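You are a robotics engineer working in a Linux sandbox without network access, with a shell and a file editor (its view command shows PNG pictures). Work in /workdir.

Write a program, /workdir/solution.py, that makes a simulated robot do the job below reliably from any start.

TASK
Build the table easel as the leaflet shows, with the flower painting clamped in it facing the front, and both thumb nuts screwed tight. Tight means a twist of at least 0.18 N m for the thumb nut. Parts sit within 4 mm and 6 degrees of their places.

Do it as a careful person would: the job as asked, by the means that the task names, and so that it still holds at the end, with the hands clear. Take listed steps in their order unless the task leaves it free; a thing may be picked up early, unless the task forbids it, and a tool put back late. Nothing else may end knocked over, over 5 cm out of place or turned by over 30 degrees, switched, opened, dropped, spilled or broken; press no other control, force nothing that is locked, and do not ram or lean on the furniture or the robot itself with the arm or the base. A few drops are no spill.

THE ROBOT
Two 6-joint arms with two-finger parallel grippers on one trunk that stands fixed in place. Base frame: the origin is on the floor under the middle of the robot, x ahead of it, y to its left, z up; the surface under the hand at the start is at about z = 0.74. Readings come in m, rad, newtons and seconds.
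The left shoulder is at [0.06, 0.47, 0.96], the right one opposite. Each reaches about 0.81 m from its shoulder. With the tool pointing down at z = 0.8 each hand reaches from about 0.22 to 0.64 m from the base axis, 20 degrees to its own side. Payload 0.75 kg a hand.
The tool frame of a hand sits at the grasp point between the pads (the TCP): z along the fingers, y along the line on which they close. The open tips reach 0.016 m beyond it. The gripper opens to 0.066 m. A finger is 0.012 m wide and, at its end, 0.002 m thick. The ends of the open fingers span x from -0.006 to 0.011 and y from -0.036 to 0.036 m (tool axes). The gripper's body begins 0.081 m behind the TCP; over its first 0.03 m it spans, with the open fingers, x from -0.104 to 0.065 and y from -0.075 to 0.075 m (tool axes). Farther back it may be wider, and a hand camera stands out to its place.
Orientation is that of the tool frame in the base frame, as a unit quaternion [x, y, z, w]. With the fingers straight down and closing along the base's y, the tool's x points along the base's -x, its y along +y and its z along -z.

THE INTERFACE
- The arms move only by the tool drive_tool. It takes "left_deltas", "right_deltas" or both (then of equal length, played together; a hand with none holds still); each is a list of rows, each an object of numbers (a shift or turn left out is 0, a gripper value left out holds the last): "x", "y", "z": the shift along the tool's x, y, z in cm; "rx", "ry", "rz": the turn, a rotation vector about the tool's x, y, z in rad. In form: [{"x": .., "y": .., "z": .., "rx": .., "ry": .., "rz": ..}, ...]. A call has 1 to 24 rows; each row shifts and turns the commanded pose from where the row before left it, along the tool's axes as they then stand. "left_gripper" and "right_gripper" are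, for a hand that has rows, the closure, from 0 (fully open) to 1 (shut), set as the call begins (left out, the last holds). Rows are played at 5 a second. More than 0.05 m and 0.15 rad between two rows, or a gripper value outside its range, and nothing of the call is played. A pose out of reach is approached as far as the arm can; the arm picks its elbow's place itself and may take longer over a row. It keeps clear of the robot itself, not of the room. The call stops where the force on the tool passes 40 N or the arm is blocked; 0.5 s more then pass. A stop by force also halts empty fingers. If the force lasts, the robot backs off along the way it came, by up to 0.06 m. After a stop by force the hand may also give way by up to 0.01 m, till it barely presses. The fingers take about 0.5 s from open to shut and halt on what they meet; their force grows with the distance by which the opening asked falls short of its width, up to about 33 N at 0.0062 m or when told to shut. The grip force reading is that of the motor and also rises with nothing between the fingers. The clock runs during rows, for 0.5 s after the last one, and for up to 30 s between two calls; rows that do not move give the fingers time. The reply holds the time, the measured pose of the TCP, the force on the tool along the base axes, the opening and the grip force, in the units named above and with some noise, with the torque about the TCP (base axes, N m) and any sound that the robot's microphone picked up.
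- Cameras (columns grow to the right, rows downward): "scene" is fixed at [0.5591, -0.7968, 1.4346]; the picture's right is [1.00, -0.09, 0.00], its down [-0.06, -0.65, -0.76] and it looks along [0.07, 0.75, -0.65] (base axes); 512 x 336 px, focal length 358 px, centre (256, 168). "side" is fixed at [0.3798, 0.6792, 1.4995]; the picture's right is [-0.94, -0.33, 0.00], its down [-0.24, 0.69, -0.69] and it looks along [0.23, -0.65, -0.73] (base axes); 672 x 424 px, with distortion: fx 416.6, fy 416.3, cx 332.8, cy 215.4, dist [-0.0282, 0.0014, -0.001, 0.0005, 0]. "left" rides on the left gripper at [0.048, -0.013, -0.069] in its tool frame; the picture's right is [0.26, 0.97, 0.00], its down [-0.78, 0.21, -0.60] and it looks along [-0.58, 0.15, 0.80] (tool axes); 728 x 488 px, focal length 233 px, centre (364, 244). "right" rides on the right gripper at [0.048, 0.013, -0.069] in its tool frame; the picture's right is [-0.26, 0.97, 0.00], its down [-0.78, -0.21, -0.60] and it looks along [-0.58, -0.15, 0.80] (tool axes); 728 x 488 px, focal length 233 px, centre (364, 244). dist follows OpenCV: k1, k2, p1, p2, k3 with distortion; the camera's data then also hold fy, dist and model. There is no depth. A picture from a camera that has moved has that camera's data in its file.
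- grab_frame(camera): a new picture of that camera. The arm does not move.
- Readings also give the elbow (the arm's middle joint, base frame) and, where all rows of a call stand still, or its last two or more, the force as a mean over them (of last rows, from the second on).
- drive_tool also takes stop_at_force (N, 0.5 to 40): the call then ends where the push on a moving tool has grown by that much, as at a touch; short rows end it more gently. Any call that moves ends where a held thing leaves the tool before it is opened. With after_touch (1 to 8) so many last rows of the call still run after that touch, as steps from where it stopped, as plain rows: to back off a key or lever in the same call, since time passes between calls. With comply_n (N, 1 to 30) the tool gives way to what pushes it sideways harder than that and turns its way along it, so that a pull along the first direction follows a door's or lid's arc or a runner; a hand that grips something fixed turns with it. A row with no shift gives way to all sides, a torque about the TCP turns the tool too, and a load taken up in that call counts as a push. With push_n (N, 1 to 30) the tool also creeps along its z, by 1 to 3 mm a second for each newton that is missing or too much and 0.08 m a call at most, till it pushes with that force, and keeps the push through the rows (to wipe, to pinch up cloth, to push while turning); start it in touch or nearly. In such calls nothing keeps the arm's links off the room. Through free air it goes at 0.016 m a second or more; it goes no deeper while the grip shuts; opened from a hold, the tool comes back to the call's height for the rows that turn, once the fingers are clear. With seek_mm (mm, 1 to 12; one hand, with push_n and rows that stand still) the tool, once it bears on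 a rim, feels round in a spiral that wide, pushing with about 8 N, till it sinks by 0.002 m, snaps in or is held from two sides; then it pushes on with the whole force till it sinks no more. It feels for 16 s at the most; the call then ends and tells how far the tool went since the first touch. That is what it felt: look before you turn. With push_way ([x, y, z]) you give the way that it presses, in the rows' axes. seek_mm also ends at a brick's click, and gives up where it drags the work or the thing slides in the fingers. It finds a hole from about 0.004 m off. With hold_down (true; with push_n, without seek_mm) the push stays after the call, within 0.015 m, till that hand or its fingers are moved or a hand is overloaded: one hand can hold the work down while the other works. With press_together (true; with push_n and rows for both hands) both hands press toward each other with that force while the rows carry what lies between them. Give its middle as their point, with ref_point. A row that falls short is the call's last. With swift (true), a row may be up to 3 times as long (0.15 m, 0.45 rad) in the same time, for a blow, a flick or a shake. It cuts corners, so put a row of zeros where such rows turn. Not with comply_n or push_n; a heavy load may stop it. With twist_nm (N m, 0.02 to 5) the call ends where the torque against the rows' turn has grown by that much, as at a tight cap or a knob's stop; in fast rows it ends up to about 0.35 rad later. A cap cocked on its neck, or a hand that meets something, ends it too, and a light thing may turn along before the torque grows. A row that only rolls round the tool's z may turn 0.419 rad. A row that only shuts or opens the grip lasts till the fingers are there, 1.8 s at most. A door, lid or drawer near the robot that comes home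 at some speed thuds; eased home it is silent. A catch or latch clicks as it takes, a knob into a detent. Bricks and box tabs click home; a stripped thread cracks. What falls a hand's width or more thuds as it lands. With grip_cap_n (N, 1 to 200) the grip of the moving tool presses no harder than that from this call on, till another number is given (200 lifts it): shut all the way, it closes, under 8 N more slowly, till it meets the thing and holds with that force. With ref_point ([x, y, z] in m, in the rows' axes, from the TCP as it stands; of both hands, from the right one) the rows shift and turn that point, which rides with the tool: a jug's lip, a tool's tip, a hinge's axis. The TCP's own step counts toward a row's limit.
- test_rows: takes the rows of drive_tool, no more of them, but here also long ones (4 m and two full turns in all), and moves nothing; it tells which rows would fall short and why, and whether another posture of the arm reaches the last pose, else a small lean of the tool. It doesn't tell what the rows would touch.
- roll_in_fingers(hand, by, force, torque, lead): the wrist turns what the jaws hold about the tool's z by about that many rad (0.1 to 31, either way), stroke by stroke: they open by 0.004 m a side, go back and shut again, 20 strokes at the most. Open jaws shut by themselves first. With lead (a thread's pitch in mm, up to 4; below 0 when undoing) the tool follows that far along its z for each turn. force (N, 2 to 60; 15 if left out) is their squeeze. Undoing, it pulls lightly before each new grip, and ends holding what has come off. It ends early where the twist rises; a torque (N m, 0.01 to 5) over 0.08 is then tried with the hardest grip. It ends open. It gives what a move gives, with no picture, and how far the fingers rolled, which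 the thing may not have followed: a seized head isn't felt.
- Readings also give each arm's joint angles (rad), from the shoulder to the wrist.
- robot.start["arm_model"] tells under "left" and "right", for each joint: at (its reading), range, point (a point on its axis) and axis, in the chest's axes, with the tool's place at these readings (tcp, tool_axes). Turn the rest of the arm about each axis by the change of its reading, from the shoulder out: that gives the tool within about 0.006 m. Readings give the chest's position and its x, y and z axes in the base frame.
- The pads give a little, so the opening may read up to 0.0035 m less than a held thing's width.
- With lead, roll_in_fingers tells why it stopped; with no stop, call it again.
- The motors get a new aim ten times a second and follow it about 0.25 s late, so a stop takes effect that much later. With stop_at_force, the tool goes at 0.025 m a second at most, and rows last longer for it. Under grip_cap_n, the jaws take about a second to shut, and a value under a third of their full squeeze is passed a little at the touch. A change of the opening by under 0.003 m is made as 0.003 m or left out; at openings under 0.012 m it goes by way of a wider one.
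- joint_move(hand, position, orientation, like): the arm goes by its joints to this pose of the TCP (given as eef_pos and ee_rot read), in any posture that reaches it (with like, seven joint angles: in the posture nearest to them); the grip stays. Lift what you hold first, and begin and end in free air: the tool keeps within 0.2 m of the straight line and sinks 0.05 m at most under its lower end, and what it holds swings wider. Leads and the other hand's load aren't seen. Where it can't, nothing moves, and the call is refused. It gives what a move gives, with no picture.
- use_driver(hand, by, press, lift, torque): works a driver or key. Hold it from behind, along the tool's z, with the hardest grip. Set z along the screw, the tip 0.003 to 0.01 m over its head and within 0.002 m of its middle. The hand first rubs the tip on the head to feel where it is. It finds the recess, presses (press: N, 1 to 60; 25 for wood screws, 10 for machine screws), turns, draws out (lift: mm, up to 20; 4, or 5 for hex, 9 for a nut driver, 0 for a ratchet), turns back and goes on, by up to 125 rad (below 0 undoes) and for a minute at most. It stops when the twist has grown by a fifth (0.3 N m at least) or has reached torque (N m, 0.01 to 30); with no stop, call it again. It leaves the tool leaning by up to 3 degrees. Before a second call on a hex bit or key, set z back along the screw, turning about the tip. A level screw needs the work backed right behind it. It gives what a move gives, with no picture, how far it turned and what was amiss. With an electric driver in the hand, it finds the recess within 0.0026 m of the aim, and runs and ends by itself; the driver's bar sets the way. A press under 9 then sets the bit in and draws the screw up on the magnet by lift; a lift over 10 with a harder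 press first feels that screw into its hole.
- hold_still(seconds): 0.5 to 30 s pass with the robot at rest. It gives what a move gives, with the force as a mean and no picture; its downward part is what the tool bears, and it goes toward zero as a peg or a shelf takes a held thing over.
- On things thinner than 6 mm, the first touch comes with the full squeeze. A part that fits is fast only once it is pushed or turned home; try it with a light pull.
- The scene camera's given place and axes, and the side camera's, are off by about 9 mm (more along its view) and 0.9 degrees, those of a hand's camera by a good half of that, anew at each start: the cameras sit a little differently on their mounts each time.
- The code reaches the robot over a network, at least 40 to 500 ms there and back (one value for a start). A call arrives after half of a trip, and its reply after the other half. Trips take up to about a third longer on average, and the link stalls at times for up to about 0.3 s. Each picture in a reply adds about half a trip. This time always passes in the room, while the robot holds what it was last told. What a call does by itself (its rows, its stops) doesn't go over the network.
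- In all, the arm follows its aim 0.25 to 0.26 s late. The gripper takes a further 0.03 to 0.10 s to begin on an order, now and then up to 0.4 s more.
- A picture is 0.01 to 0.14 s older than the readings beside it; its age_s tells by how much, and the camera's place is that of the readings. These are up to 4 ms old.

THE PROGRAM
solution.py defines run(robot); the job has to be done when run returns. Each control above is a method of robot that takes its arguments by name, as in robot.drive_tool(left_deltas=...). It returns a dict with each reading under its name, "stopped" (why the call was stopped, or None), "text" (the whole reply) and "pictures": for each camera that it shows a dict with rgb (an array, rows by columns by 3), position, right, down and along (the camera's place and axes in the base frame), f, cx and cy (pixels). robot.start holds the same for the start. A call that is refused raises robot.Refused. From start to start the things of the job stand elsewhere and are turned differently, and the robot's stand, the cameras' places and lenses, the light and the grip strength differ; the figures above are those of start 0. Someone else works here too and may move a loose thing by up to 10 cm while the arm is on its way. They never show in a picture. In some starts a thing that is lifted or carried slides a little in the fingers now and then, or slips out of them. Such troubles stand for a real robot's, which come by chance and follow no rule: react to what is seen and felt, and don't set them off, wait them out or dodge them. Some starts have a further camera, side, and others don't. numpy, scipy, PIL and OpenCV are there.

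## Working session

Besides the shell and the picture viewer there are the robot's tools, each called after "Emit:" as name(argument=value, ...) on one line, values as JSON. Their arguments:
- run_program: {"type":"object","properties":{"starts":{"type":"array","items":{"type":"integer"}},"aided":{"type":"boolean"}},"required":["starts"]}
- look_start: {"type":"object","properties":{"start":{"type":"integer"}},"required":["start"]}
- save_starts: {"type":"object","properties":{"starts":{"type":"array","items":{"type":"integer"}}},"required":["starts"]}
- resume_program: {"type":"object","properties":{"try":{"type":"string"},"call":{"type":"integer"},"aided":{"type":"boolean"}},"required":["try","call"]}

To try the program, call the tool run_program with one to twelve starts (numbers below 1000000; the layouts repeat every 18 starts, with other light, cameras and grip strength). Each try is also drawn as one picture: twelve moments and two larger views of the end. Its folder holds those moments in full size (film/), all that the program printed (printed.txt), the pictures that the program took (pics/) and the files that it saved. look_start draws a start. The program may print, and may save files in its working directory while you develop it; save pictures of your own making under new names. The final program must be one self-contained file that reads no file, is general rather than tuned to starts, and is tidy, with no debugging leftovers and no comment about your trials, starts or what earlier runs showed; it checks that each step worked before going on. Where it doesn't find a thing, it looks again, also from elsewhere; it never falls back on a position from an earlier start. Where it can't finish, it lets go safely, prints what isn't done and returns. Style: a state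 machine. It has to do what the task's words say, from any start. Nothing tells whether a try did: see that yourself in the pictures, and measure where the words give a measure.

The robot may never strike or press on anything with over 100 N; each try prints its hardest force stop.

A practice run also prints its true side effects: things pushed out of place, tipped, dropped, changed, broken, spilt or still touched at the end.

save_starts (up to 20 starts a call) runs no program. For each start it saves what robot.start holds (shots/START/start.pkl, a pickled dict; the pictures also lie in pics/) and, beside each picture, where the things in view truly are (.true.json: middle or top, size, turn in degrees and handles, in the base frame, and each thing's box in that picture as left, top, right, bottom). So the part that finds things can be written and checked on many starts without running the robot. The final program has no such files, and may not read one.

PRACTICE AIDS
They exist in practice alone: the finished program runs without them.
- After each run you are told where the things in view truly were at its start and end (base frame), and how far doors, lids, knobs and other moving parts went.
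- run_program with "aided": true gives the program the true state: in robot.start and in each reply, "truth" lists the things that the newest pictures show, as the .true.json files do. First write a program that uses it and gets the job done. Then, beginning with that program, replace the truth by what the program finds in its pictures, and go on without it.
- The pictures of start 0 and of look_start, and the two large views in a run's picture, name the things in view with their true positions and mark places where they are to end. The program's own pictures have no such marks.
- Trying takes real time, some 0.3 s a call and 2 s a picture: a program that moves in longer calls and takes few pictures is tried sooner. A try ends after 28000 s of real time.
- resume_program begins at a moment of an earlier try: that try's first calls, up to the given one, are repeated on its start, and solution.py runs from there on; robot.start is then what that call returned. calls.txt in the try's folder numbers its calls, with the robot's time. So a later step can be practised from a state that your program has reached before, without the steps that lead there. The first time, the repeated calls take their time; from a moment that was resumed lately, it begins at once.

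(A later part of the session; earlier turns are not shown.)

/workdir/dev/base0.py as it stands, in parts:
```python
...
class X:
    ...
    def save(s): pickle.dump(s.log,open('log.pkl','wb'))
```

```bash
cd /workdir; sed -n '380,490p' runs/069_start0/log.txt | cut -c1-200; ls runs/069_start0 | grep -E '^06[0-9][0-9]_|^05[6-9][0-9]_'
```

```text
[586] hold [0.44, 0.59] 129 [ 4.  -0.5 -3.3  2.2  2.1  4.7]
[586] see [-15.4   1.9  11.6   2.2  -3.5   1.2] ba62/200 le36/150 up28/149 up85/46 st71/11 st71/11 pa59/108 15.7
[587] == enter5 t=1386 true-model [ -2. -10.   2.]
[587]   way 0.54 3.99
[588]   way 0.54 3.99
[589]   in 16.6 [-6.8 -3.8 15.9 -0.1  0.5 -0.5] [-7.   0.3  1. ] [0. 0. 0.]
[590]   in 13.9 [-4.1 -4.3 16.3 -0.5  0.1 -0.4] [-7.6  0.   0.5] [0. 0. 0.]
[591]   in 14.3 [-4.  -2.7 15.4 -0.2  0.4 -0.3] [-0.9 -3.4 -1.4] [0. 0. 0.]
[592]   in 13.4 [-3.9 -2.1 14.8 -0.2  0.4 -0.4] [-6.2 -1.9  1.9] [0. 0. 0.]
[593]   in 12.8 [-1.5 -1.6 14.6 -0.2  0.1 -0.1] [-2.7 -2.5  2.2] [0. 0. 0.]
[594]   in 12.6 [-0.2 -1.5 14.5 -0.3 -0.2  0.1] [-3.1 -2.7  2.5] [0. 0. 0.]
[595]   in 12.5 [ 0.2 -1.3 14.3 -0.3 -0.2  0.1] [-6.3 -1.5  1.4] [0. 0. 0.]
[596]   in 12.3 [ 0.8 -0.8 13.9 -0.2 -0.1  0.1] [-7.9 -1.1  2.3] [0. 0. 0.]
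[597]   in 11.9 [-0.1  2.3 10.6  0.1  0.3 -0.1] [-5.9 -1.4  1.6] [0. 0. 0.]
[598]   way 0.54 4.01
[601]   wide [0.42, 0.37]
[601] hold [0.22, 0.27, -0.01] 174 [-10.    0.4   1.4  -1.7 -12.   -0.5]
[601] see [ 48.2 -23.1  40.6 -10.9   0.7   2.7] ba58/200 le38/180 up6/74 up22/6 st76/10 st66/9 pa27/101 17.0
[601]   way 0.57 8.57
[602]   in 34.6 [ 5.8  6.  32.1  0.3 -0.3  0.9] [ 3.7 -2.9 -1.4] [0. 0. 0.]
[603]   in 26.1 [-5.4 -1.4 26.4 -0.1  0.5 -0.2] [-8.6  1.1  1.3] [0. 0. 0.]
[604]   in 21.6 [-9.7 -4.3 21.3  0.   0.6 -0.9] [-8.4  0.9  1.7] [0. 0. 0.]
[605]   in 18.2 [-4.8 -3.5 19.5 -0.2  0.3 -0.5] [-8.3  1.1  1.9] [0. 0. 0.]
[606]   in 17.0 [-4.  -3.7 18.9 -0.3  0.3 -0.4] [-8.9 -0.9  2.1] [0. 0. 0.]
[607]   in 16.6 [-1.9 -2.3 17.4 -0.3 -0.2 -0.2] [-1.9 -3.  -0.8] [0. 0. 0.]
[608]   in 15.4 [-1.3 -0.9 16.2 -0.  -0.3 -0.2] [-7.1 -0.4  2.7] [0. 0. 0.]
[609]   in 14.2 [-0.7 -0.5 15.3 -0.1  0.3  0.1] [-8.7 -0.1  2.1] [0. 0. 0.]
[610]   in 13.3 [ 0.2 -0.4 14.1 -0.1 -0.1 -0. ] [-4.7 -2.2  2.2] [0. 0. 0.]
[611]   in 12.1 [ 0.2  0.8 10.9  0.3 -0.2 -0.1] [-4.5 -0.4  2.2] [0. 0. 0.]
[612]   in 8.9 [ 0.7  0.6  8.7  0.   0.2 -0. ] [-3.3 -0.9  2.1] [0. 0. 0.]
[613]   in 6.7 [ 1.9 -0.1  7.8 -0.2  0.2  0.3] [-3.1 -0.5  2.6] [-1.2 -0.2 -0. ]
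[614]   in 3.8 [-0.6  0.6  1.4  0.2 -0.7 -0.2] [-7.2  1.3  1.1] [-0.6 -0.1 -0. ]
[616]   wide [0.26, 0.38]
[616] hold [0.27, 0.34, 0.34] 197 [19.6 -1.  -2.   3.3 12.3 -1.4]
[616] see [-17.8  31.2 -31.2  12.4   1.6   0.5] ba49/200 le62/112 up40/144 up50/5 st0/8 st50/7 pa34/124 15.9
[617]   way 0.51 3.87
[618]   in 14.7 [-1.5  0.8 14.3 -0.   0.4  0.3] [-7.6  1.2  1.2] [-0. -0. -0.]
[619]   in 12.3 [-0.9 -0.3 12.7 -0.1  0.  -0.4] [-7.3  1.5  0.6] [-0. -0. -0.]
[620]   in 10.7 [ 2.1 -0.3 12.8 -0.1 -0.4 -0.1] [ 1.1 -1.7 -0.4] [-1.5 -0.1 -0. ]
[621]   in 8.8 [ 1.7 -0.1 11.8 -0.3 -0.4  0.1] [ 1.2 -0.9 -0.4] [-2.6 -0.2 -0. ]
[622]   in 6.8 [ 0.3  0.2  8.1 -0.1  0.   0.3] [-3.  -0.6  2.5] [-1.2 -0.1 -0. ]
[623]   in 3.1 [-2.7  0.4  1.8  0.1 -0.1 -0.2] [-7.2  0.1  1.4] [-0.6 -0.  -0. ]
[625]   wide [0.38, 0.32]
[625] see [ 1.7 -8.5  7.4 -3.3  2.4  3.3] ba50/200 le40/154 up4/86 up42/4 st41/9 st70/7 pa71/79 16.2
[626]   way 0.51 2.87
[627]   in 12.0 [-2.4  0.8 12.   0.2  0.2 -0.1] [-6.2  0.2  1.7] [-0. -0. -0.]
[630]   wide [0.41, 0.33]
[630] hold [0.44, 0.3, -0.02] 233 [-1.4  0.7  0.1  3.2 -7.8  0. ]
[630] see [  6.6 -13.5  25.   -6.9   1.4  -3.6] ba49/200 le50/168 up6/78 up37/5 st0/8 st70/7 pa44/172 15.7
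[630]   way 0.59 3.48
[631]   in 20.7 [-2.7 -0.7 18.3  0.1 -0.  -0. ] [ 3.1 -2.8 -2.3] [-0. -0. -0.]
[632]   in 16.2 [-2.5 -1.2 17.7 -0.   0.  -0.3] [-5.1  0.8  1. ] [-0. -0. -0.]
[633]   in 15.7 [ 0.1 -1.8 18.2 -0.5 -0.1  0. ] [-1.9 -1.2  1.3] [-0. -0. -0.]
[634]   in 16.2 [-0.5  1.1 14.7  0.3 -0.  -0.1] [-2.  -1.1 -1.5] [-0. -0. -0.]
[635]   in 12.7 [ 0.4 -0.2 14.4 -0.1 -0.2 -0.1] [-1.9 -1.4  1.9] [-0. -0. -0.]
[636]   in 12.4 [ 0.1 -1.1 13.1 -0.4  0.1  0.2] [-1.2  0.1  1.7] [-0. -0. -0.]
[637]   in 11.1 [-0.3  0.9  9.7  0.2  0.2  0.1] [-6.8 -0.2  0.2] [-0. -0. -0.]
[638]   in 7.7 [ 0.9  0.1  8.2 -0.1 -0.1 -0. ] [-2.3  0.6  0.9] [-0. -0. -0.]
[639]   in 6.2 [-1.1  1.1  4.4  0.3 -0.4 -0.3] [-6.1  0.9  0.3] [-0. -0. -0.]
[641]   wide [0.34, 0.37]
[641] hold [0.31, 0.16, -0.08] 228 [-0.8  0.2  0.3  1.3 -4.8  2.7]
[641] see [-10.2  -8.6  12.5  -3.9  -3.1  -2.4] ba48/200 le63/95 up31/150 up68/42 st0/8 st70/7 pa31/142 15.4
[642]   way 0.56 7.56
[643]   in 13.9 [-1.1 -1.1 14.3 -0.2  0.2 -0.2] [-4.3  1.5  0.5] [-0. -0. -0.]
[644]   in 12.3 [ 1.5 -1.  13.7 -0.3 -0.2  0.2] [ 2.7 -1.2  0. ] [-0. -0. -0.]
[645] STOP drive_tool stopped in row 2 (left hand): the held thing left the tool; the commanded pose is now the measured one
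[645] TROUBLE the painting has left the fingers
[645] == recover5 t=1468 true-model [-47.  47. -86.]
[647] == check5 t=1473 
[649]   wide [0.44, 0.34]
[649] locate painting 0 0.2 105 [-0.5 -0.2  0.4  0.3 -0.   0.6]
[658]   wide [0.33, 0.26]
[658] locate painting 0 0.08 222 [-0.1  1.4  1.   1.7 -3.4 -1.9]
[658]   wide [0.35, 0.26]
[658] locate painting 0 0.11 207 [-1.   2.8  1.8  0.4 -4.  -3.5]
[658]   wide [0.36, 0.24]
[658] locate painting 0 0.09 192 [ 0.7  0.1 -4.8 -2.3 -0.2  2.9]
[658]   wide [0.37, 0.27]
[658] locate painting 0 0.09 213 [-0.4  0.5 -0.2  0.8 -1.9 -1.7]
[658]   wide [0.34, 0.23]
[658] locate painting 0 0.06 192 [ 0.3  0.5 -4.2 -3.9  0.3  1.6]
[658]   wide [0.33, 0.24]
[658] locate painting 0 0.04 196 [-0.1 -0.   4.3 -3.2 -0.4  0.7]
[658]   wide [0.33, 0.25]
[658] locate painting 0 0.07 207 [-1.1  1.6  5.9 -2.1 -0.8 -2.2]
[658]   wide [0.32, 0.25]
[658] locate painting 0 0.06 202 [0.9 0.6 6.4 1.3 0.9 2.1]
[658]   wide [0.37, 0.26]
[658] locate painting 0 0.07 207 [-0.3  0.2  7.1  0.4 -0.2 -1. ]
[658]   wide [0.29, 0.22]
[658] locate painting 0 0.06 216 [-0.8 -0.7  8.2 -0.6 -1.6 -2. ]
[658]   wide [0.35, 0.25]
[658] locate painting 0 0.09 263 [-0.2  0.1 12.4  1.5 -0.3  0.1]
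[658]   wide [0.36, 0.25]
[658] locate painting 0 0.13 249 [-0.1  3.5 12.9  0.3 -1.5 -1.7]
[658]   wide [0.34, 0.23]
[658] locate painting 0 0.09 263 [ 0.3  0.1 12.   1.6 -0.1 -0.2]
[658]   wide [0.36, 0.27]
[658] locate painting 0 0.09 254 [-0.6  0.2 13.   0.8 -1.3 -1.3]
[658]   wide [0.33, 0.23]
[658] locate painting 0 0.1 271 [ 0.4 -0.3 11.9  2.1  0.1  0.1]
[658] trace 0.1 [-0.1 10.5 12.9  0.3 -1.5 -1.7] [(0.08, 1), (0.08, 10), (0.06, -7), (0.06, 14), (0.03, -13), (0.04, 0), (0.04, 9), (0.03, -6), (0.04, 14), (0.03, -15), (0.09, 0), (0.1, 11), (0.06, -7)
[659] TROUBLE the painting is not in its place
[659] == recover5 t=1539 
[662] sight [0.4, 0.39, 0.38]
[664] sight [0.44, 0.4, 0.39]
[666] sight [0.37, 0.37, 0.37]
[666] TROUBLE the base is not to be seen
[667] == recover5 t=1562 
[672] sight [0.35, 0.34, 0.32]
[674] sight [0.31, 0.34, 0.33]
0562_see.jpg
0571_see.jpg
0579_see.jpg
0586_see.jpg
0601_see.jpg
0616_see.jpg
0625_see.jpg
0630_see.jpg
0641_see.jpg
0649_check.jpg
0658_recheck.jpg
```

```bash
cd /workdir; cat src/j_hands.py; cat src/f_parts.py
```

```text
# ---------------------------------------------------------------- taking and placing

class Hands(Eyes):
    """Grasps parts and brings them home, with the other hand's camera as a second eye."""

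    def reach(self, arm, part, grasp, doubt):
        """Bring the open hand round a part, looking on the way."""
        opening, out, _ = way_round(arm, part.T @ grasp.T, grasp)
        log('gape', (opening - grasp.width) / MM, _ / MM)  # dev
        arm.set_jaws(opening)
        arm.travel(arm.chain.solve(shifted(part.T @ grasp.T, out))[0])
        for share, sigma in ((0.5, (3, 3, 1.2, 1, 1, doubt)), (0.0, (1.5, 1.5, 0.8, 0.7, 0.7, 1))):
            before = part.middle()  # dev
            view = arm.view()
            match = confirm(part, view, self.world, sigma)
            log('reach', part.name, round(match, 2), (part.middle() - before) / MM, gap(shifted(part.T @ grasp.T, out * (1 if share else 0.5)), arm.T) / UNITS)  # dev
            snap('reach', [view], self.world, 2, at=part.T @ grasp.T @ [*PADS, 1], half=150)  # dev
            if match < 0.4:
                raise Trouble(f'the {part.name} is no longer where it was')
            goal = shifted(part.T @ grasp.T, out * share)
            arm.slide(goal, 6 * MM)
            arm.settle(goal, (1.5, 1.5) if share else (1.2, 0.8, 1.0, 1.5, 1.5, 1.5))
        log('at grasp', gap(goal, arm.T) / UNITS)  # dev

    def shut(self, arm, part, grasp, **options):
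        arm.set_jaws(0, 6, **options)
        log('shut', arm.opening / MM, self.robot.last[arm.side + '_grip_force'])  # dev
        if not -5 * MM < arm.opening - grasp.width < (4 + abs(grasp.lean) / 2) * MM:
            raise Trouble(f'the fingers shut to {arm.opening / MM:.0f} mm on the {part.name}')
        arm.hold(part)

    def in_fingers(self, arm, doubt=1.0):
        """The slack of a held part: the fingers centre it between them, but it may slide and swing there."""
        pads, part = arm.T @ pose(PADS), arm.held
        spot = apply(inv(part.T), pads[:3, 3])
        if len(part.alike) > 2:
            across, middle = unit(part.T[:3, :3].T @ pads[:3, 1] * [1, 1, 0]), np.zeros(3)
        else:
            across, middle = self.grasp.seated[:3, 1], apply(self.grasp.seated, PADS)
        centred = pose(spot + across * ((middle - spot) @ across), part.T[:3, :3].T @ pads[:3, :3])
        centred[:3, :3] = rot(np.cross(centred[:3, 1], across)) @ centred[:3, :3]
        return Slack([part], (doubt, 0.3, doubt, 1.2, 2 * doubt, 1.0), pads, pads @ inv(centred))

    def find_in_fingers(self, arm, views):
        """Fit the held part where it was, and where a wide search puts it; keep the clearly better of the two."""
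        part, known, results = arm.held, self.world.known(), []
        margin = 0.04 if len(views) > 1 and part.material == WOOD and not self.side else 0.12
        for doubt, enough in ((1, 1 - 2 * margin), (4, 0.5), (10, 0)):
            if doubt > 1:
                part.T = results[0][1]
                hunt(views, self.in_fingers(arm, doubt), known)
            share, _ = fit(views, [part], [self.in_fingers(arm, 1)] + jitter(views, 1), known)[part]
            results.append((share - margin * len(results), part.T))
            if max(r[0] for r in results) > enough:
                break
        before = arm.grip  # dev
        share, part.T = max(results, key=lambda r: r[0])
        arm.hold(part)
        log('hold', [round(float(r[0]), 2) for r in results], _, mm(pose(-PADS) @ arm.grip @ inv(before) @ pose(PADS)))  # dev
        return share

    def firm(self, arm):
        """Whether the finger tips still bear well within the held part's outline."""
        shape, tips = arm.held.shape, np.array([apply(T, PADS) for T in (inv(arm.grip), self.grasp.seated)])
        now, meant = np.minimum(tips - shape.low, shape.high - tips)[:, np.abs(arm.grip[1, :3]) < 0.8].min(1)
        return meant - now < max(0.7 * meant, 4 * MM)

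    def let_go(self, arm, part, extra=8 * MM):
        arm.hold(None)
        arm.set_jaws(min(arm.opening + extra, FULL_OPENING), grip_cap_n=NO_CAP)
        out = way_out(arm, arm.T, arm.opening, [part])[0]
        arm.slide(shifted(arm.T, Z * 30 * MM if out is None else out), 5 * MM)

    def watch(self, arm, views, doubt=1.0, unsure=None):
        """Fit the easel and the held part in pictures, this hand's first. Gives the share of each one's edges found."""
        part, world, results = arm.held, self.world, []
        things = world.easel() + [part] * bool(part)
        before = [thing.T for thing in things + views]
        for wide in (False, True):
            if wide:
                put(things + views, before)
                hunt(views, world.easel_slacks(3)[0], world.known())
            slacks = world.easel_slacks(doubt, unsure) + [Slack([v], (2, 0.4)) for v in views[1:]]
            slacks += [self.in_fingers(arm, doubt)] if part else []
            shares = fit(views, things, slacks, world.known(), (7, 5, 3, 2, 2))
            results.append((overall({p: shares[p] for p in world.easel()}) - 0.1 * wide, shares,
                            [thing.T for thing in things + views]))
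            if results[0][0] > 0.5:
                break
        if wide:  # dev
            log('  wide', [round(float(r[0]), 2) for r in results])  # dev
        _, shares, poses = max(results, key=lambda r: r[0])
        put(things + views, poses)
        if part:
            wanted = 0.45 * (len(part.alike) <= 2) if doubt <= 1 else 0.6 if self.side else 0.9
            if shares[part][0] < wanted:
                shares[part] = self.find_in_fingers(arm, views), shares[part][1]
        arm.hold(part)
        return shares

    def locate(self, part, views):
        """Fit a built part with little trust in its place. Gives how well it matches, and its error (mm, deg)."""
        share, _ = self.watch(views[0].arm, views, 1.0, part)[part]
        error = gap(inv(self.world.place(part, part.side, part.out)) @ part.T @ inv(part.twist), np.eye(4))
        error[2] += part.out
        match = share * min(1, 0.3 + filled(part, views, self.world))
        log('locate', part.name, part.side, match, _, error / UNITS)  # dev
        return match, error / UNITS * [1, 1, 1, 1, 1, len(part.alike) <= 2]

    def second_eye(self, arm, point, axis):
        """Take the other hand's camera to see a point from across this hand's line of sight."""
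        other = arm.other
        sight = unit((arm.T @ arm.mount)[:3, 3] - point)
        home = unit((other.chain.shoulder - point) * [1, 1, 0])
        across = unit(np.cross(axis, sight))
        across *= np.sign(across @ home)
        toward = unit(across + 0.7 * home + 0.5 * axis + 0.25 * Z)
        points = point + 4 * MM * np.array([[0, 0, 0], across, -across, axis, 3 * axis])
        return any(self.look(other, points, distance, toward, spread, but=[arm.held], floor=TABLE_Z + 0.07)
                   for distance, spread in ((0.13, 0.6), (0.18, 0.7), (0.26, 0.8)))


# ---------------------------------------------------------------- the kit (mm; x to the back, y to the left, z up)

SPAN = 60  # from the easel's middle to each upright
FOOT = 8.2  # the height of a socket's floor


def slotted(x, half_length, z, hole, middle=0):
    """A bar along y with a rectangular hole for each upright."""
    near, far = max(x[0], middle - hole[0]), middle + hole[0]
    inner, outer = SPAN - hole[1], SPAN + hole[1]
    sides = [box(part, (-half_length, half_length), z) for part in ((x[0], near), (far, x[1])) if part[0] < part[1]]
    return sides + [box((near, far), y, z) for y in ((-half_length, -outer), (-inner, inner), (outer, half_length))]


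BEAM = Shape(slotted((-20, 20), 100, (21, 51), (7.15, 11.15)))
BASE = Shape([box((-75, 65), (-100, 100), (0, 21)), *BEAM.solids])
UPRIGHT = Shape([stack([(0, 5.04, 9.04), (3, 6.84, 10.84), (225.3, 6.84, 10.84), (232, 3.44, 7.34)]),
                 rod([(232, 2.8), (253.5, 2.8), (255, 1.6)], STEEL),
                 rod([(-6.86, 2.9), (6.86, 2.9)], HOLE, (0, 67), axis=0)])
PIN = Shape([rod([(0, 1.5), (2.5, 2.6), (18, 2.6)], STEEL), rod([(18, 6.5), (32.4, 6.5), (34, 5.3)], RED)], 0.5 * MM)
LEDGE = Shape(slotted((-33, 18), 105, (0, 14), (7.45, 11.45)) + slotted((-6, 18), 105, (14, 26), (7.45, 11.45))
              + [box((-33, -24.5), (-105, 105), (14, 26))])
PAINTING = Shape([box((-7.5, 7.5), (-85, 85), (0, 120), WHITE)])
CLAMP = Shape(slotted((-33, 18), 83, (6, 18), (7.4, 11.4)) + slotted((-5.8, 18), 83, (0, 6), (7.4, 11.4))
              + [box((-33, -28.2), (-83, 83), (0, 6))])
RAIL = Shape([box((-11, 11), (-83, 83), (0, 14))]
             + [rod([(-0.02, 3.3), (14.02, 3.3)], HOLE, (0, s * SPAN)) for s in (-1, 1)])
NUT = Shape([rod([(0, 12.7), (1.5, 14.3), (14.3, 14.3), (17, 11.7)], KNOB, sides=32),
             rod([(-0.02, 3), (1, 3)], HOLE)], 0.5 * MM)
UPRIGHT_BOARD = Shape([box((-100, 100), (-140, 140), (0, 8), BOARD), box((-85, -45), (25, 135), (8, 28))]
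                      + [box((-15, 95), (y - 5, y + 5), (8, 16)) for y in (-70, 90)])
RAIL_BOARD = Shape([box((-122, 122), (-115, 115), (0, 8), BOARD)]
                   + [box((x - 4, x + 4), (y - 8, y + 8), (8, 26)) for x in (92.5, 117.5) for y in (-60, 60)])
IN_HOLDER = pose(np.array([105, 0, 8]) * MM)  # the painting on the rail board

PLAY = {UPRIGHT: (0.2, 0.2, 0.2, 0.3, 0.3, 0.5), PIN: (0.5, 0.5, 1, 1.5, 1.5, 0.5),
        LEDGE: (0.3, 0.3, 0.7, 0.5, 1.5, 0.3), PAINTING: (1, 2, 0.7, 0.5, 1, 0.5),
        CLAMP: (0.25, 0.25, 1, 0.5, 1.5, 0.3), RAIL: (0.25, 0.25, 0.3, 0.3, 1, 0.3),
        NUT: (0.5, 0.5, 0.7, 1, 1, 0.5)}  # of each built part in its place, in mm and degrees
FLAT, ON_FRONT, ON_SIDE, OVERTURNED = np.eye(4), turn(Y, np.pi / 2), turn(X, np.pi / 2), turn(Y, np.pi)


def spins(count):
    return [turn(Z, 2 * np.pi * k / count) for k in range(count)]


def grips(points, closing, width, middle=0, axis=1):
    """Places for the fingers; one is the poorer the farther it lies from the middle of the part's long axis."""
    return [(point, closing, width, abs(point[axis] - middle) / 60) for point in points]


class Fit:
    """How a part goes home, in mm.

    Short of home by way it is clear of everything, at mouth it must be within gate of its line, and once it is depth
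    farther in it is guided. The hand's aim may lead it by push. It cannot be pushed farther than to seat,
    and may be let go once it is near that.
    """

    def __init__(self, way, mouth, depth, gate, push, seat=0, near=2.5):
        self.way, self.mouth, self.depth, self.gate, self.push = np.array([way, mouth, depth, gate, push]) * MM
        self.seat, self.near = seat * MM, near * MM


class Part(Body):
    """A thing of the job: what it looks like, how it can lie, where it can be held and which turns leave it alike.

    Once built it sits on a side of the easel, still out from home, and twisted by one of those turns.
    A loose part may be sure (just seen from nearby), lodged (stuck on its way home) or lost (last is where it was).
    """

    def __init__(self, name, shape, material, rests, grips=(), alike=spins(1), fit=None):
        super().__init__(name, shape)
        self.material, self.rests, self.grips, self.alike = material, rests, grips, np.array(alike)
        self.leans = (0,) if len(alike) > 2 else (0, -4, 4, -8, 8, -12, 12, -16, 16)
        self.halves = 1 if shape in (RAIL, PAINTING) else 2
        self.fit, self.built, self.side, self.out, self.twist = fit, False, 0, 0.0, np.eye(4)
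        self.play = PLAY.get(shape)
        self.sure, self.lodged, self.last, self.origin, self.hunches, self.seen = False, False, None, None, [], -np.inf

    def lose(self):
        self.last = self.last if self.T is None else self.middle()
        self.T, self.built, self.sure, self.lodged, self.hunches = None, False, False, False, []

    def radius(self):
        return norm(self.shape.high - self.shape.low) / 2


class World:
    def __init__(self):
        self.base = Part('base', BASE, WOOD, [FLAT], grips([(0, y, 38) for y in (-84, -35, 0, 35, 84)], X, 40))
        self.boards = [Part('upright board', UPRIGHT_BOARD, BOARD, [FLAT]),
                       Part('rail board', RAIL_BOARD, BOARD, [FLAT])]
        holds = [hold for closing, width in ((Y, 22), (X, 14))
                 for hold in grips([(0, 0, z) for z in (110, 130, 150, 170)], closing, width, 120, 2)]
        self.uprights = [Part('upright', UPRIGHT, WOOD, [ON_FRONT, ON_SIDE], holds, spins(2), Fit(43, 43, 5, 1.2, 12))
                         for _ in range(2)]
        self.pins = [Part('stop pin', PIN, RED, [ON_FRONT, FLAT, OVERTURNED], grips([(0, 0, 27)], Y, 13), spins(36),
                          Fit(18, 18, 3, 1.0, 3, near=8)) for _ in range(2)]
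        holds = grips([(-7.5, y, 14) for y in (-92, -84, -72, -60, 0, 60, 72, 84, 92)], X, 51)
        self.ledge = Part('ledge', LEDGE, WOOD, [FLAT], holds, fit=Fit(182.5, 159.5, 8, 2.5, 8))
        holds = grips([(0, y, 105) for y in (0, 25, -25, 38, -38, 80, -80)], X, 15)
        self.painting = Part('painting', PAINTING, WHITE, [FLAT], holds, fit=Fit(12, 12, 4, 2.0, 5))
        holds = grips([(-7.5, y, 11) for y in range(-75, 76, 15)], X, 51)
        self.clamp = Part('clamp', CLAMP, WOOD, [FLAT], holds, fit=Fit(54.5, 31.5, 8, 2.5, 8))
        holds = grips([(0, y, 10) for y in range(-75, 76, 15)], X, 22)
        holds += grips([(-6, y, 7) for y in range(-60, 61, 30)], Z, 14)
        self.rail = Part('head rail', RAIL, WOOD, [FLAT, ON_FRONT], holds, spins(2), Fit(23, 23, 4, 1.3, 6))
        holds = grips([(0, 0, 11), (0, 0, 6)], Y, 28.4, 11, 2)
        self.nuts = [Part('thumb nut', NUT, KNOB, [FLAT, ON_FRONT], holds, spins(36), Fit(9, 9, 1, 1.0, 3, seat=6.2))
                     for _ in range(2)]
        self.parts = [self.base, self.painting, self.boards[0], self.ledge, self.clamp, *self.uprights, self.rail,
                      self.boards[1], *self.pins, *self.nuts]
        self.home = None  # the base's pose at the start
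        self.edge = None  # the x of the table's near edge

    def worktop(self):
        """Corners of the part of the table that the kit takes up."""
        return np.vstack([apply(self.home, BASE.corners)] + [b.corners() for b in self.boards if b.T is not None])

    def table(self):
        return AREA[..., 0] > self.edge + 0.01

    def easel(self):
        return [self.base] + [p for p in self.parts if p.built]

    def rebuild(self):
        """Put the built parts where the base's pose says."""
        for part in sorted(self.easel()[1:], key=lambda p: p not in self.uprights):
            part.T = None if self.base.T is None else self.place(part, part.side, part.out) @ part.twist

    def easel_slacks(self, doubt, unsure=None):
        """The easel may shift on the table, its frame may lean in the sockets, and each part has play in its place."""
        base, easel, lean = self.base, self.easel(), np.eye(4)
        flat = pose([*base.T[:2, 3], TABLE_Z], about(2, heading(base.T[:3, 0])))
        slacks = [Slack(easel, (2 * doubt, 2 * doubt, 1.5, 0.3, 0.3, doubt), anchor=flat)]
        if self.ledge.built:
            frame = self.between_uprights(20)
            lean = frame @ inv(base.T @ pose(Z * (FOOT + 20) * MM))
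            slacks.append(Slack(easel[1:], (0.2, 0.2, 0.2, 0.6, 0.6, 0.5), frame, inv(lean) @ easel[1].T))
        for part in easel[1:]:
            play = (1.5, 1.5, 5, 2, 2, 2) if part is unsure else part.play
            if part in self.uprights and self.clamp.built:
                play = (0.1, 0.1, 0.2, 0.05, 0.15, 0.5)
            home = self.place(part, part.side, part.out) @ part.twist
            slacks.append(Slack([part], play, part.T @ inv(part.twist), lean @ home if part in self.uprights else home))
        return slacks

    def known(self):
        return [p for p in self.parts if p.T is not None]

    def overlaps(self, part):
        """Whether the part's middle lies within another thing."""
        return any(p.shape.distance(apply(inv(p.T), [part.middle()]))[0] < -1 * MM
                   for p in self.known() if p is not part)

    def room(self, part, T):
        """The least distance from a part at pose T to the loose things."""
        return min((min(p.shape.distance(apply(inv(p.T) @ T, part.shape.hull)).min(),
                        part.shape.distance(apply(inv(T) @ p.T, p.shape.hull)).min())
                    for p in self.known() if p is not part and not p.built), default=1.0)

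    def floor(self, points, but):
        """The height of what lies under some points."""
        above = points.mean(0) + 10 * Z
        below = [p for p in self.known() if p is not but and p.T[2, 3] < TABLE_Z + 0.04]
        return max(TABLE_Z, above[2] - cast(below, above, unit(points - above))[0].min())

    def lay(self, part, xy, R):
        """Set a part's pose to rest, turned by R, with its middle over xy."""
        part.T = pose(R=R)
        part.T = shifted(part.T, np.r_[xy, 0] - part.middle())
        long = np.linalg.svd(part.shape.corners - part.shape.corners.mean(0))[2][0]
        line = part.middle() + np.linspace(-0.4, 0.4, 41)[:, None] * (R @ long) * np.ptp(part.shape.corners @ long)
        floor = TABLE_Z if part is self.base or part in self.boards else self.floor(line, part)
        part.T = shifted(part.T, Z * (floor - part.corners()[:, 2].min()))

    def between_uprights(self, height):
        """The frame midway between the uprights, so many mm above their feet."""
        a, b = sorted((apply(u.T, Z * height * MM) for u in self.uprights), key=lambda p: p @ self.base.T[:3, 1])
        y = unit(b - a)
        x = unit(np.cross(y, sum(u.T[:3, 2] for u in self.uprights)))
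        return pose((a + b) / 2, np.column_stack([x, y, np.cross(x, y)]))

    def upright_at(self, side):
        """The pose of the built upright on one side (1 left, -1 right), with its x to the back."""
        T = max((u.T for u in self.uprights if u.built), key=lambda T: side * T[:3, 3] @ self.base.T[:3, 1])
        return T @ turn(Z, np.pi * (T[:3, 0] @ self.base.T[:3, 0] < 0))

    def place(self, part, side, out=0.0):
        """A part's pose when it is still out (in m) short of home on its way in."""
        if part in self.uprights:
            return self.base.T @ pose(np.array([0, side * SPAN, FOOT]) * MM + Z * out)
        if part in self.pins:
            return self.upright_at(side) @ pose(np.array([11, 0, 67]) * MM - X * out, about(1, -np.pi / 2))
        if part in self.nuts:
            return self.upright_at(side) @ pose(Z * (246 * MM + out))
        if part is self.painting:
            high = out / MM  # it comes from the front, and its foot slides down the uprights into the channel
            back, tilt = 0.5 * ramp(high, 3, 9) - 2 * max(high - 19, 0) - 14.4, 0.7 + 1.8 * ramp(high, 0, 8)
            return self.between_uprights(86.6 + high) @ pose(X * back * MM, about(1, -tilt * DEG))
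        return self.between_uprights({self.ledge: 72.5, self.clamp: 200.5, self.rail: 232}[part] + out / MM)
```

```bash
cd /workdir; sed -n '335,381p' runs/069_start0/log.txt | cut -c1-200; python - <<'E'
from PIL import Image
ims=[Image.open(f'runs/069_start0/{n}') for n in ('0562_see.jpg','0586_see.jpg','0601_see.jpg','0658_recheck.jpg')]
print([i.size for i in ims])
ims=[i.resize((1100,int(i.height*1100/i.width))) for i in ims]
S=Image.new('RGB',(1100,sum(i.height for i in ims)))
y=0
for i in ims: S.paste(i,(0,y)); y+=i.height
S.save('/tmp/a.jpg'); print(S.size)
E
```

```text
[502]   in 28.7 [ 0.1  0.1 28.2  0.2  0.   0.2] [ 0.3  0.4 -0.3] [-0.  0. -0.]
[503]   in 22.2 [-0.2  0.4 22.7 -0.  -0.1 -0.2] [-1.4  0.  -0.3] [-0.  0. -0.]
[504]   in 16.7 [ 0.  -0.1 17.5 -0.2 -0.1 -0.1] [-0.7  1.   0.2] [-0.  0. -0.]
[505]   in 11.5 [-0.4 -0.1 11.4 -0.1 -0.1 -0.1] [-1.9  1.1 -0.4] [-0.  0. -0.]
[506]   in 5.4 [ 0.9 -0.2  5.9 -0.2  0.   0.1] [-0.9  0.5  0.1] [-0.  0. -0.]
[508] see [ 0.5 -0.1  6.  -0.2 -0.8  0. ] ba70/200 up51/239 up82/159 st80/22 le73/172 50.5
[509]   in 0.0 [ 0.3 -0.1  0.8 -0.1  0.2  0.3] [-2.1 -0.1  1. ] [-0.  0. -0.]
[511] see [ 0.1 -0.3  0.8 -0.1  0.2  0.1] ba68/200 up44/239 up80/161 st83/15 le72/162 50.5
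[512]   in -3.0 [-0.  -0.8  1.2 -0.6  0.2  0.1] [-2.4  1.7  2.2] [-0.1  0.2  0. ]
[513]   in -3.0 [ 0.2 -0.9  1.2 -0.6  0.2  0.1] [-1.9  0.8  3. ] [-0.3  0.5  0. ]
[514]   in -3.0 [ 0.3 -0.8  0.7 -0.4  0.3  0.1] [-0.9  1.1  4.4] [-0.5  0.7  0. ]
[515]   in -3.0 [-1.1 -0.6  0.7 -0.4  0.2 -0.3] [-1.4 -0.7  4.8] [-0.1  1.2 -0. ]
[516]   in -3.0 [-0.9 -0.3  0.8 -0.4  0.2 -0.3] [-0.8 -0.9  4.9] [ 0.2  1.4 -0. ]
[517]   in -3.0 [-0.9 -0.2  0.9 -0.4  0.3 -0.4] [-2.1  0.3  5.5] [ 0.4  1.6 -0. ]
[518] == release4 t=1233 
[520] == check4 t=1237 
[522] locate ledge 0 0.73 161 [-0.  -0.3 -0.1 -0.1  2.9  0.1]
[526] == choose5 t=1253 
[526] == spot5 t=1253 
[530] spot painting 1.03 [-0.6  0.4 -0.6] 0.12
[531] == choose5 t=1266 
[531] plan painting left 10.99 8.09 -8 [  0.  80. 105.] [ 0.   0.7 -0.7  1.   0.1  0.1  0.1 -0.7 -0.7]
[531] == take5 t=1266 true-model [ 4. -6.  2.]
[531] gape 16.0 6.48
[535]   confirm [0.0, 0.87]
[535] reach painting 0.87 [-0.4 -0.3  0.2] [-1.6 -1.   0.9  0.1  0.5  0.2]
[540]   confirm [0.0, 0.92]
[540] reach painting 0.92 [-0.4  0.4  0.4] [-0.2  0.8  1.7  0.4 -0.2  0. ]
[547] at grasp [-1.8  0.  -7.5 -0.5  0.9  0.4]
[548] shut 16.2 8.4
[551] hold [0.72, 0.84] 144 [-0.5  2.3  2.1  6.4  7.   1.3]
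[552] == carry5 t=1309 true-model [ 4. -4.  1.]
[553] glance 0.72 [0.7 0.2 0.5]
[553] carry 1.82 0 [-37.3  19.7  93.1 -41.4  21.5  58.8]
[553] raised 4
[560] == align5 t=1349 
[562] hold [0.13, 0.28, 0.34] 215 [-8.8 -0.4 -7.1 -6.2 11.9  1.1]
[562] see [-0.2 27.  52.4 12.5 -3.4  4.6] ba58/215 le72/314 up86/153 up71/172 st75/9 st69/10 pa33/128 14.0
[571]   wide [0.23, 0.41]
[571] hold [0.41, 0.47, 0.5] 185 [ 6.4 -0.4  7.3  1.3  8.  -5.2]
[571] see [-19.    5.2  -0.3   7.4   2.9   4.9] ba58/200 le39/207 up57/154 up42/4 st76/10 st60/7 pa49/138 15.1
[579]   wide [0.16, 0.41]
[579] hold [0.43, 0.61] 144 [-1.6  0.3 -0.2  0.3  4.3 -2.5]
[579] see [-20.3   2.7  11.6   4.8   1.7   3.7] ba59/200 le38/167 up49/150 up69/50 st57/11 st72/8 pa60/137 15.7
[586]   wide [0.18, 0.38]
[586] hold [0.44, 0.59] 129 [ 4.  -0.5 -3.3  2.2  2.1  4.7]
[586] see [-15.4   1.9  11.6   2.2  -3.5   1.2] ba62/200 le36/150 up28/149 up85/46 st71/11 st71/11 pa59/108 15.7
[(2880, 1440), (2880, 1440), (2880, 1440), (2912, 976)]
(1100, 2018)
```

View /tmp/a.jpg

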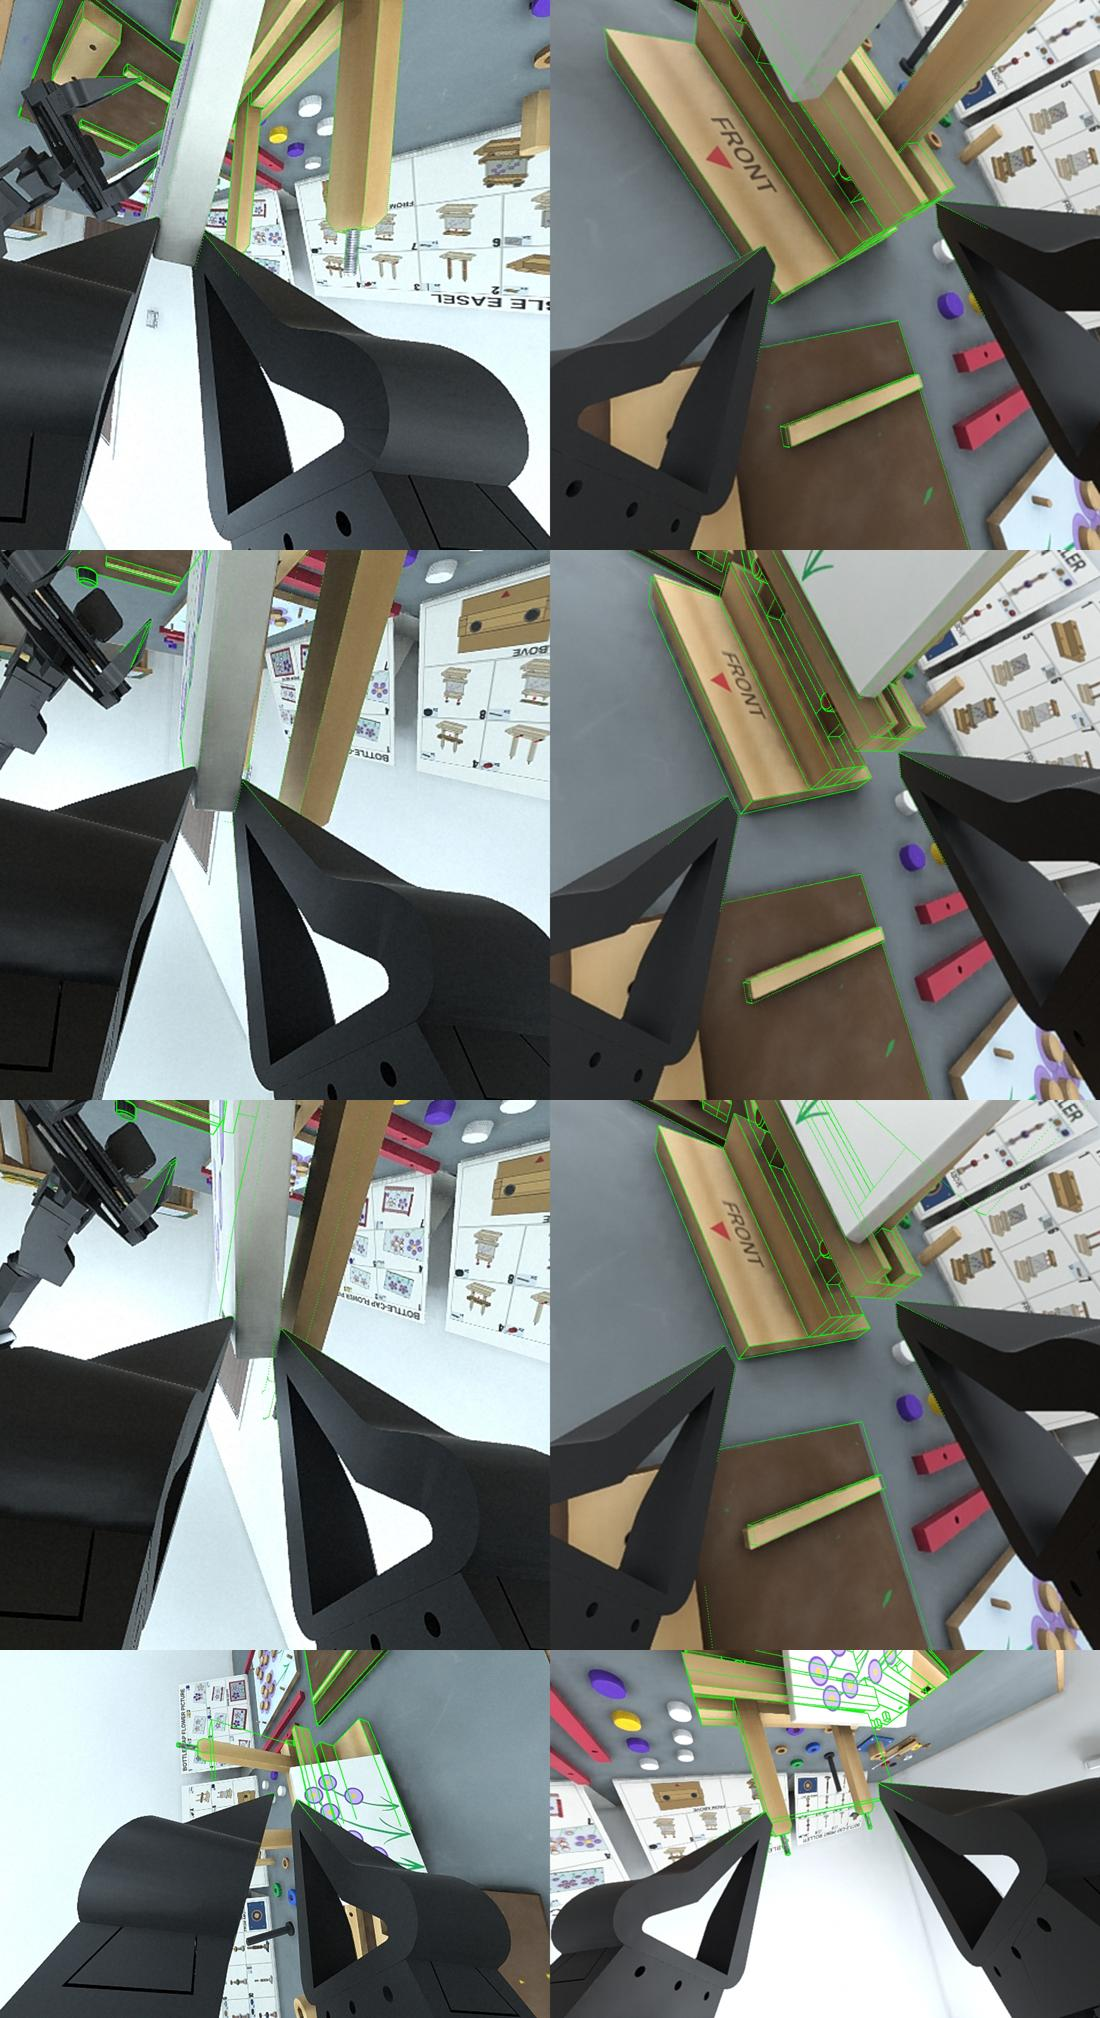

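```bash
cd /workdir; grep -H "plan painting" runs/*/log.txt | cut -c1-150; cat src/i_plan.py
```

```text
runs/069_start0/log.txt:[531] plan painting left 10.99 8.09 -8 [  0.  80. 105.] [ 0.   0.7 -0.7  1.   0.1  0.1  0.1 -0.7 -0.7]
runs/069_start104/log.txt:[540] plan painting left 8.15 8.19 -8 [  0.  80. 105.] [-0.   0.7 -0.7  1.   0.1  0.1  0.2 -0.7 -0.7]
runs/069_start107/log.txt:[599] plan painting left 1.81 inf 0 [  0. -25. 105.] [-0.  -0.9  0.5 -1.   0.1 -0.  -0.  -0.5 -0.9]
runs/069_start122/log.txt:[491] plan painting left 8.61 8.55 8 [  0.  80. 105.] [ 0.  -0.5  0.9 -1.  -0.2 -0.1  0.2 -0.9 -0.5]
runs/069_start125/log.txt:[487] plan painting left 1.9 inf 0 [  0. -25. 105.] [-0.1 -0.9  0.5 -1.   0.1 -0.  -0.  -0.5 -0.9]
runs/069_start310/log.txt:[483] plan painting left 1.71 inf 0 [  0. -25. 105.] [-0.1 -0.9  0.5 -1.   0.1 -0.  -0.  -0.5 -0.9]
runs/069_start360/log.txt:[515] plan painting left 9.89 7.98 -8 [  0.  80. 105.] [ 0.   0.6 -0.8  1.   0.1  0.1  0.1 -0.8 -0.6]
runs/069_start363/log.txt:[480] plan painting left 8.34 8.31 8 [  0.  80. 105.] [ 0.  -0.5  0.9 -1.  -0.2 -0.1  0.2 -0.8 -0.5]
runs/069_start363/log.txt:[549] plan painting left 2.55 inf 0 [  0.  80. 105.] [-0.  -0.1  1.  -1.   0.  -0.  -0.  -1.  -0.1]
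runs/069_start363/log.txt:[620] plan painting left 2.67 inf 0 [  0.  80. 105.] [ 0.  -0.1  1.  -0.9 -0.4 -0.1  0.4 -0.9 -0.1]
runs/069_start364/log.txt:[468] plan painting left 1.57 inf 0 [  0. -25. 105.] [-0.1 -0.9  0.5 -1.   0.1 -0.  -0.  -0.5 -0.9]
runs/069_start373/log.txt:[517] plan painting left 10.99 10.69 12 [  0. -25. 105.] [-0.1 -0.8  0.6 -1.   0.  -0.2  0.1 -0.6 -0.8]
runs/069_start375/log.txt:[483] plan painting left 2.68 inf 0 [  0.  80. 105.] [ 0.  -0.3  1.  -1.  -0.  -0.   0.  -1.  -0.3]
runs/069_start375/log.txt:[533] plan painting left 2.64 inf 0 [  0.  80. 105.] [-0.  -0.1  1.  -1.   0.  -0.  -0.  -1.  -0.1]


# ---------------------------------------------------------------- planning grasps

HEAD = np.array([-23, 0, 67]) * MM  # the face of a stop pin's head, in the upright's frame
HOVER, LIFT, NOTCH = 6 * MM, 30 * MM, 7.5 * DEG


class Grasp:
    """A tool pose T in a part's frame, with the width that it spans and how poor a hold it gives.

    Fingers that come at a lean turn the part as they shut; seated is the tool's pose after that.
    """

    def __init__(self, seated, width, cost=0.0, lean=0.0):
        self.seated, self.width, self.cost, self.lean = seated, width, cost + abs(lean) / 2, lean
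        self.T = seated @ pose(PADS) @ turn(X, lean * DEG) @ pose(-PADS)


def grasps(part, leans=(0,)):
    out = []
    for point, closing, width, cost in part.grips:
        for y in (closing, -closing):
            for angle in np.arange(0, 360, 7.5) * DEG:
                z = rot(y * angle) @ np.roll(closing, 1)
                R = np.column_stack([np.cross(y, z), y, z])
                out += [Grasp(pose(np.array(point) * MM - R @ PADS, R), width * MM, cost, lean) for lean in leans]
    return out


def line(T, shift, step=12 * MM):
    """Poses from T to T moved by shift."""
    count = int(norm(shift) / step) + 2
    return np.array([shifted(T, shift * k) for k in np.linspace(0, 1, count)])


def awkwardness(arm, tools, fine=True):
    """The cost of ways (rows of tool poses): an arm is clumsy near its limits, stretched, or with a straight wrist.

    For fine work a stretched arm is worse still, as it sways.
    """
    Q, margin = arm.chain.solve(tools)
    cost = 3 * ramp(margin, 0.08, 0) ** 2 + 12 * ramp(margin, 0.01, -0.04)
    cost += 2 * ramp(Q[..., 2], 1.1, 0.5) ** 2 + 7 * fine * ramp(Q[..., 2], 0.75, 0.5) + ramp(Q[..., 4], 0.6, 0.2) ** 2
    lowest = (tools[..., 2, :3] @ HOUSING_BALLS[:, :3].T - HOUSING_BALLS[:, 3]).min(-1) + tools[..., 2, 3]
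    fair = (margin.min(-1) > -0.04) & (lowest.min(-1) > TABLE_Z) & (np.abs(np.diff(Q, axis=-2)).max((-1, -2)) < 1.2)
    return np.where(fair, cost.max(-1), np.inf)


def cramp(room):
    return np.inf if room < -2 * MM else 3 * ramp(room, 8 * MM, 1 * MM) ** 2 + 12 * ramp(room, 2.5 * MM, -2 * MM)


def way_out(arm, T, opening, ignore=(), length=35 * MM):
    """The shift that takes the open hand off T with the most room, and that room."""
    best, back = (None, -np.inf), -T[:3, 2]
    for way in (back, unit(back + Z), Z):
        Q, margin = arm.chain.solve(line(T, way * length, 7 * MM))
        if margin.min() > min(margin[0], 0) - 0.03:
            room = arm.clearance(Q, opening, ignore, load=False, other=False, enough=9 * MM).min()
            if room > best[1] + 0.5 * MM:
                best = way * length, room
            hopeless = room < -4 * MM and way is back and arm.clearance(Q[0], opening, ignore, False, False) < 0
            if room > 8 * MM or hopeless:
                break
    return best


def way_round(arm, T, grasp):
    """The opening with which the hand comes round a resting part, less in a tight spot, its way out, and its room."""
    options = []
    for spare in (16 * MM, 9 * MM):
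        opening = min(grasp.width + spare, FULL_OPENING)
        options.append((opening, *way_out(arm, T, opening)))
        if not -5.5 * MM < options[0][2] < 2 * MM:
            break
    return max(options, key=lambda o: o[2])


def ways_to(arm, part, path, holds, fine=True):
    """For each grasp and each turn that leaves the part alike: the tool's way along the part's path, and its cost."""
    tools = np.array(path)[None, None] @ part.alike[None, :, None] @ np.array(holds)[:, None, None]
    return tools, awkwardness(arm, tools, fine)


def roomiest(arm, part, grasp, tools, costs, resting):
    """The cheapest of some ways with room for the hand; each way begins where the hand is open. Cost and number."""
    best, opening = (np.inf, None), min(grasp.width + 8 * MM, FULL_OPENING)
    for k in np.argsort(costs)[:18]:
        if costs[k] >= best[0]:
            break
        *_, room = way_round(arm, tools[k, 0], grasp) if resting else way_out(arm, tools[k, 0], opening, [part])
        if room > -2 * MM:
            Q = arm.chain.solve(tools[k, 1:])[0]
            room = min(room, arm.clearance(Q, grasp.width, [part], False, False, 9 * MM).min())
        best = min(best, (costs[k] + cramp(room), k), key=lambda b: b[0])
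    return best


def plan(arms, part, path, leans=(0,), extra=lambda arm, tools: 0):
    """The best arm and grasp to take a part from where it lies along a path (listed from its end), or None."""
    holds, options, best = grasps(part, leans), [], (np.inf, None)
    for arm in arms:
        picks = ways_to(arm, part, line(part.T, Z * LIFT, LIFT), [g.T for g in holds], False)
        places = ways_to(arm, part, path, [g.seated for g in holds])
        costs = places[1] + extra(arm, places[0])
        for k, grasp in enumerate(holds):
            options.append((grasp.cost + picks[1][k].min() + costs[k].min(), arm, grasp,
                            picks[0][k], picks[1][k], places[0][k], costs[k]))
    for bound, arm, grasp, pick_tools, pick_costs, place_tools, place_costs in sorted(options, key=lambda o: o[0]):
        if bound >= best[0]:
            break
        cost, pick = roomiest(arm, part, grasp, pick_tools, pick_costs, True)
        if cost + grasp.cost + place_costs.min() < best[0]:
            more, place = roomiest(arm, part, grasp, place_tools, place_costs, False)
            if grasp.cost + cost + more < best[0]:
                best = grasp.cost + cost + more, (arm, grasp, pick, place)
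    return best


def resting_places(world, part, rest, dice):
    """Poses at which the part would lie level and free, on the boards or on the table between them."""
    inside = around(world.worktop(), 5 * MM)
    eye = world.worktop().mean(0) + 30 * Z
    rays = unit(np.c_[AREA[inside], np.full(inside.sum(), TABLE_Z)] - eye)
    heights = np.zeros(inside.shape, np.float32)
    others = [p for p in world.known() if p is not part]
    heights[inside] = np.maximum(eye[2] + rays[:, 2] * cast(others, eye, rays)[0], TABLE_Z)
    corners = apply(rest, part.shape.corners)
    foot, half = np.r_[(corners.min(0) + corners.max(0))[:2] / 2, corners[:, 2].min()], np.ptp(corners, axis=0)[:2] / 2
    places = []
    for yaw in heading(world.home[:3, 0]) + np.arange(0, 360, 7.5) * DEG:
        out = footprint(half, yaw, 8 * MM).max(-1)
        core = footprint(np.minimum(half, 0.7 * half.max() + 8 * MM), yaw, 8 * MM).max(-1)
        top = cv2.dilate(heights, (out < 7 * MM).astype(np.uint8))
        bottom = cv2.erode(heights, (core < 4 * MM).astype(np.uint8))
        cells = np.argwhere((top - bottom < 2.5 * MM) & (np.abs(top - TABLE_Z) < 12 * MM))
        for i, j in dice.permutation(cells)[:12]:
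            spot = np.r_[AREA[i, j], (top[i, j] + bottom[i, j]) / 2]
            places.append(pose(spot, about(2, yaw)) @ pose(-foot) @ rest)
    return np.array(places).reshape(-1, 4, 4)


def costs_at(places, arm, part, grasp):
    tools = places[:, None] @ part.alike @ grasp.seated
    return awkwardness(arm, np.stack([tools, tools + pose(Z * LIFT) - np.eye(4)], axis=2)).min(1)


def linking_costs(places, arms, part, path, resting, leans=(0,)):
    """For each resting place, about what it costs to move the part between there and a path with one grasp."""
    holds, least = grasps(part, leans), np.full(len(places), np.inf)
    for arm in arms:
        tools, costs = ways_to(arm, part, path, [g.T for g in holds], not resting)
        order = [k for k in np.argsort(costs.min(1)) if costs[k].min() < np.inf]
        for k in order[::len(order) // 120 + 1]:
            cost = holds[k].cost + roomiest(arm, part, holds[k], tools[k], costs[k], resting)[0]
            if cost < np.inf:
                least = np.minimum(least, cost + costs_at(places, arm, part, holds[k]))
    return least


def sweep(arm, nut, hold):
    """The longest stroke with which a hand can turn a nut clockwise: tool poses in the nut's frame."""
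    middle = heading(nut.T[:3, 3] - arm.chain.shoulder) - heading((nut.T @ hold)[:3, 2])
    stroke = np.array([turn(Z, middle - a) @ hold for a in np.arange(-16, 17) * NOTCH])
    tools = nut.T @ stroke
    Q = arm.chain.solve(tools)[0]
    good = awkwardness(arm, np.stack([tools[:-1], tools[1:]], axis=1)) < 2
    good &= np.abs(np.diff(Q, axis=0)).max(1) < 0.4
    if good.any():
        good[good] = arm.clearance(Q[1:][good], 42 * MM, [nut], False, False, 9 * MM) > 2.5 * MM
    first, last = max(np.flatnonzero(np.diff(np.r_[0, good, 0])).reshape(-1, 2), key=np.ptp, default=(0, 0))
    return stroke[first:last + 1]


def pokes():
    """Poses of a shut hand whose foremost corner bears on a pin's head, in the upright's frame, and their costs."""
    tip, poses, costs = np.array([(x, y, 16) for x in (-1.2, 8.5) for y in (-1.8, 1.8)]) * MM, [], []
    for yaw, pitch, roll in np.mgrid[-27:28:9, 2:19:4, -90:91:15].reshape(3, -1).T * DEG:
        R = about(2, yaw) @ about(1, pitch) @ about(0, roll) @ np.column_stack([-Z, Y, X])
        ends = tip @ R.T
        foremost = ends[ends[:, 0] > ends[:, 0].max() - 0.3 * MM].mean(0)
        for low in (0, 1.2, 2.4):
            poses.append(pose(HEAD - Z * low * MM - foremost, R))
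            costs.append(0.5 * low + 3 * abs(yaw))
    return np.array(poses), np.array(costs)
```

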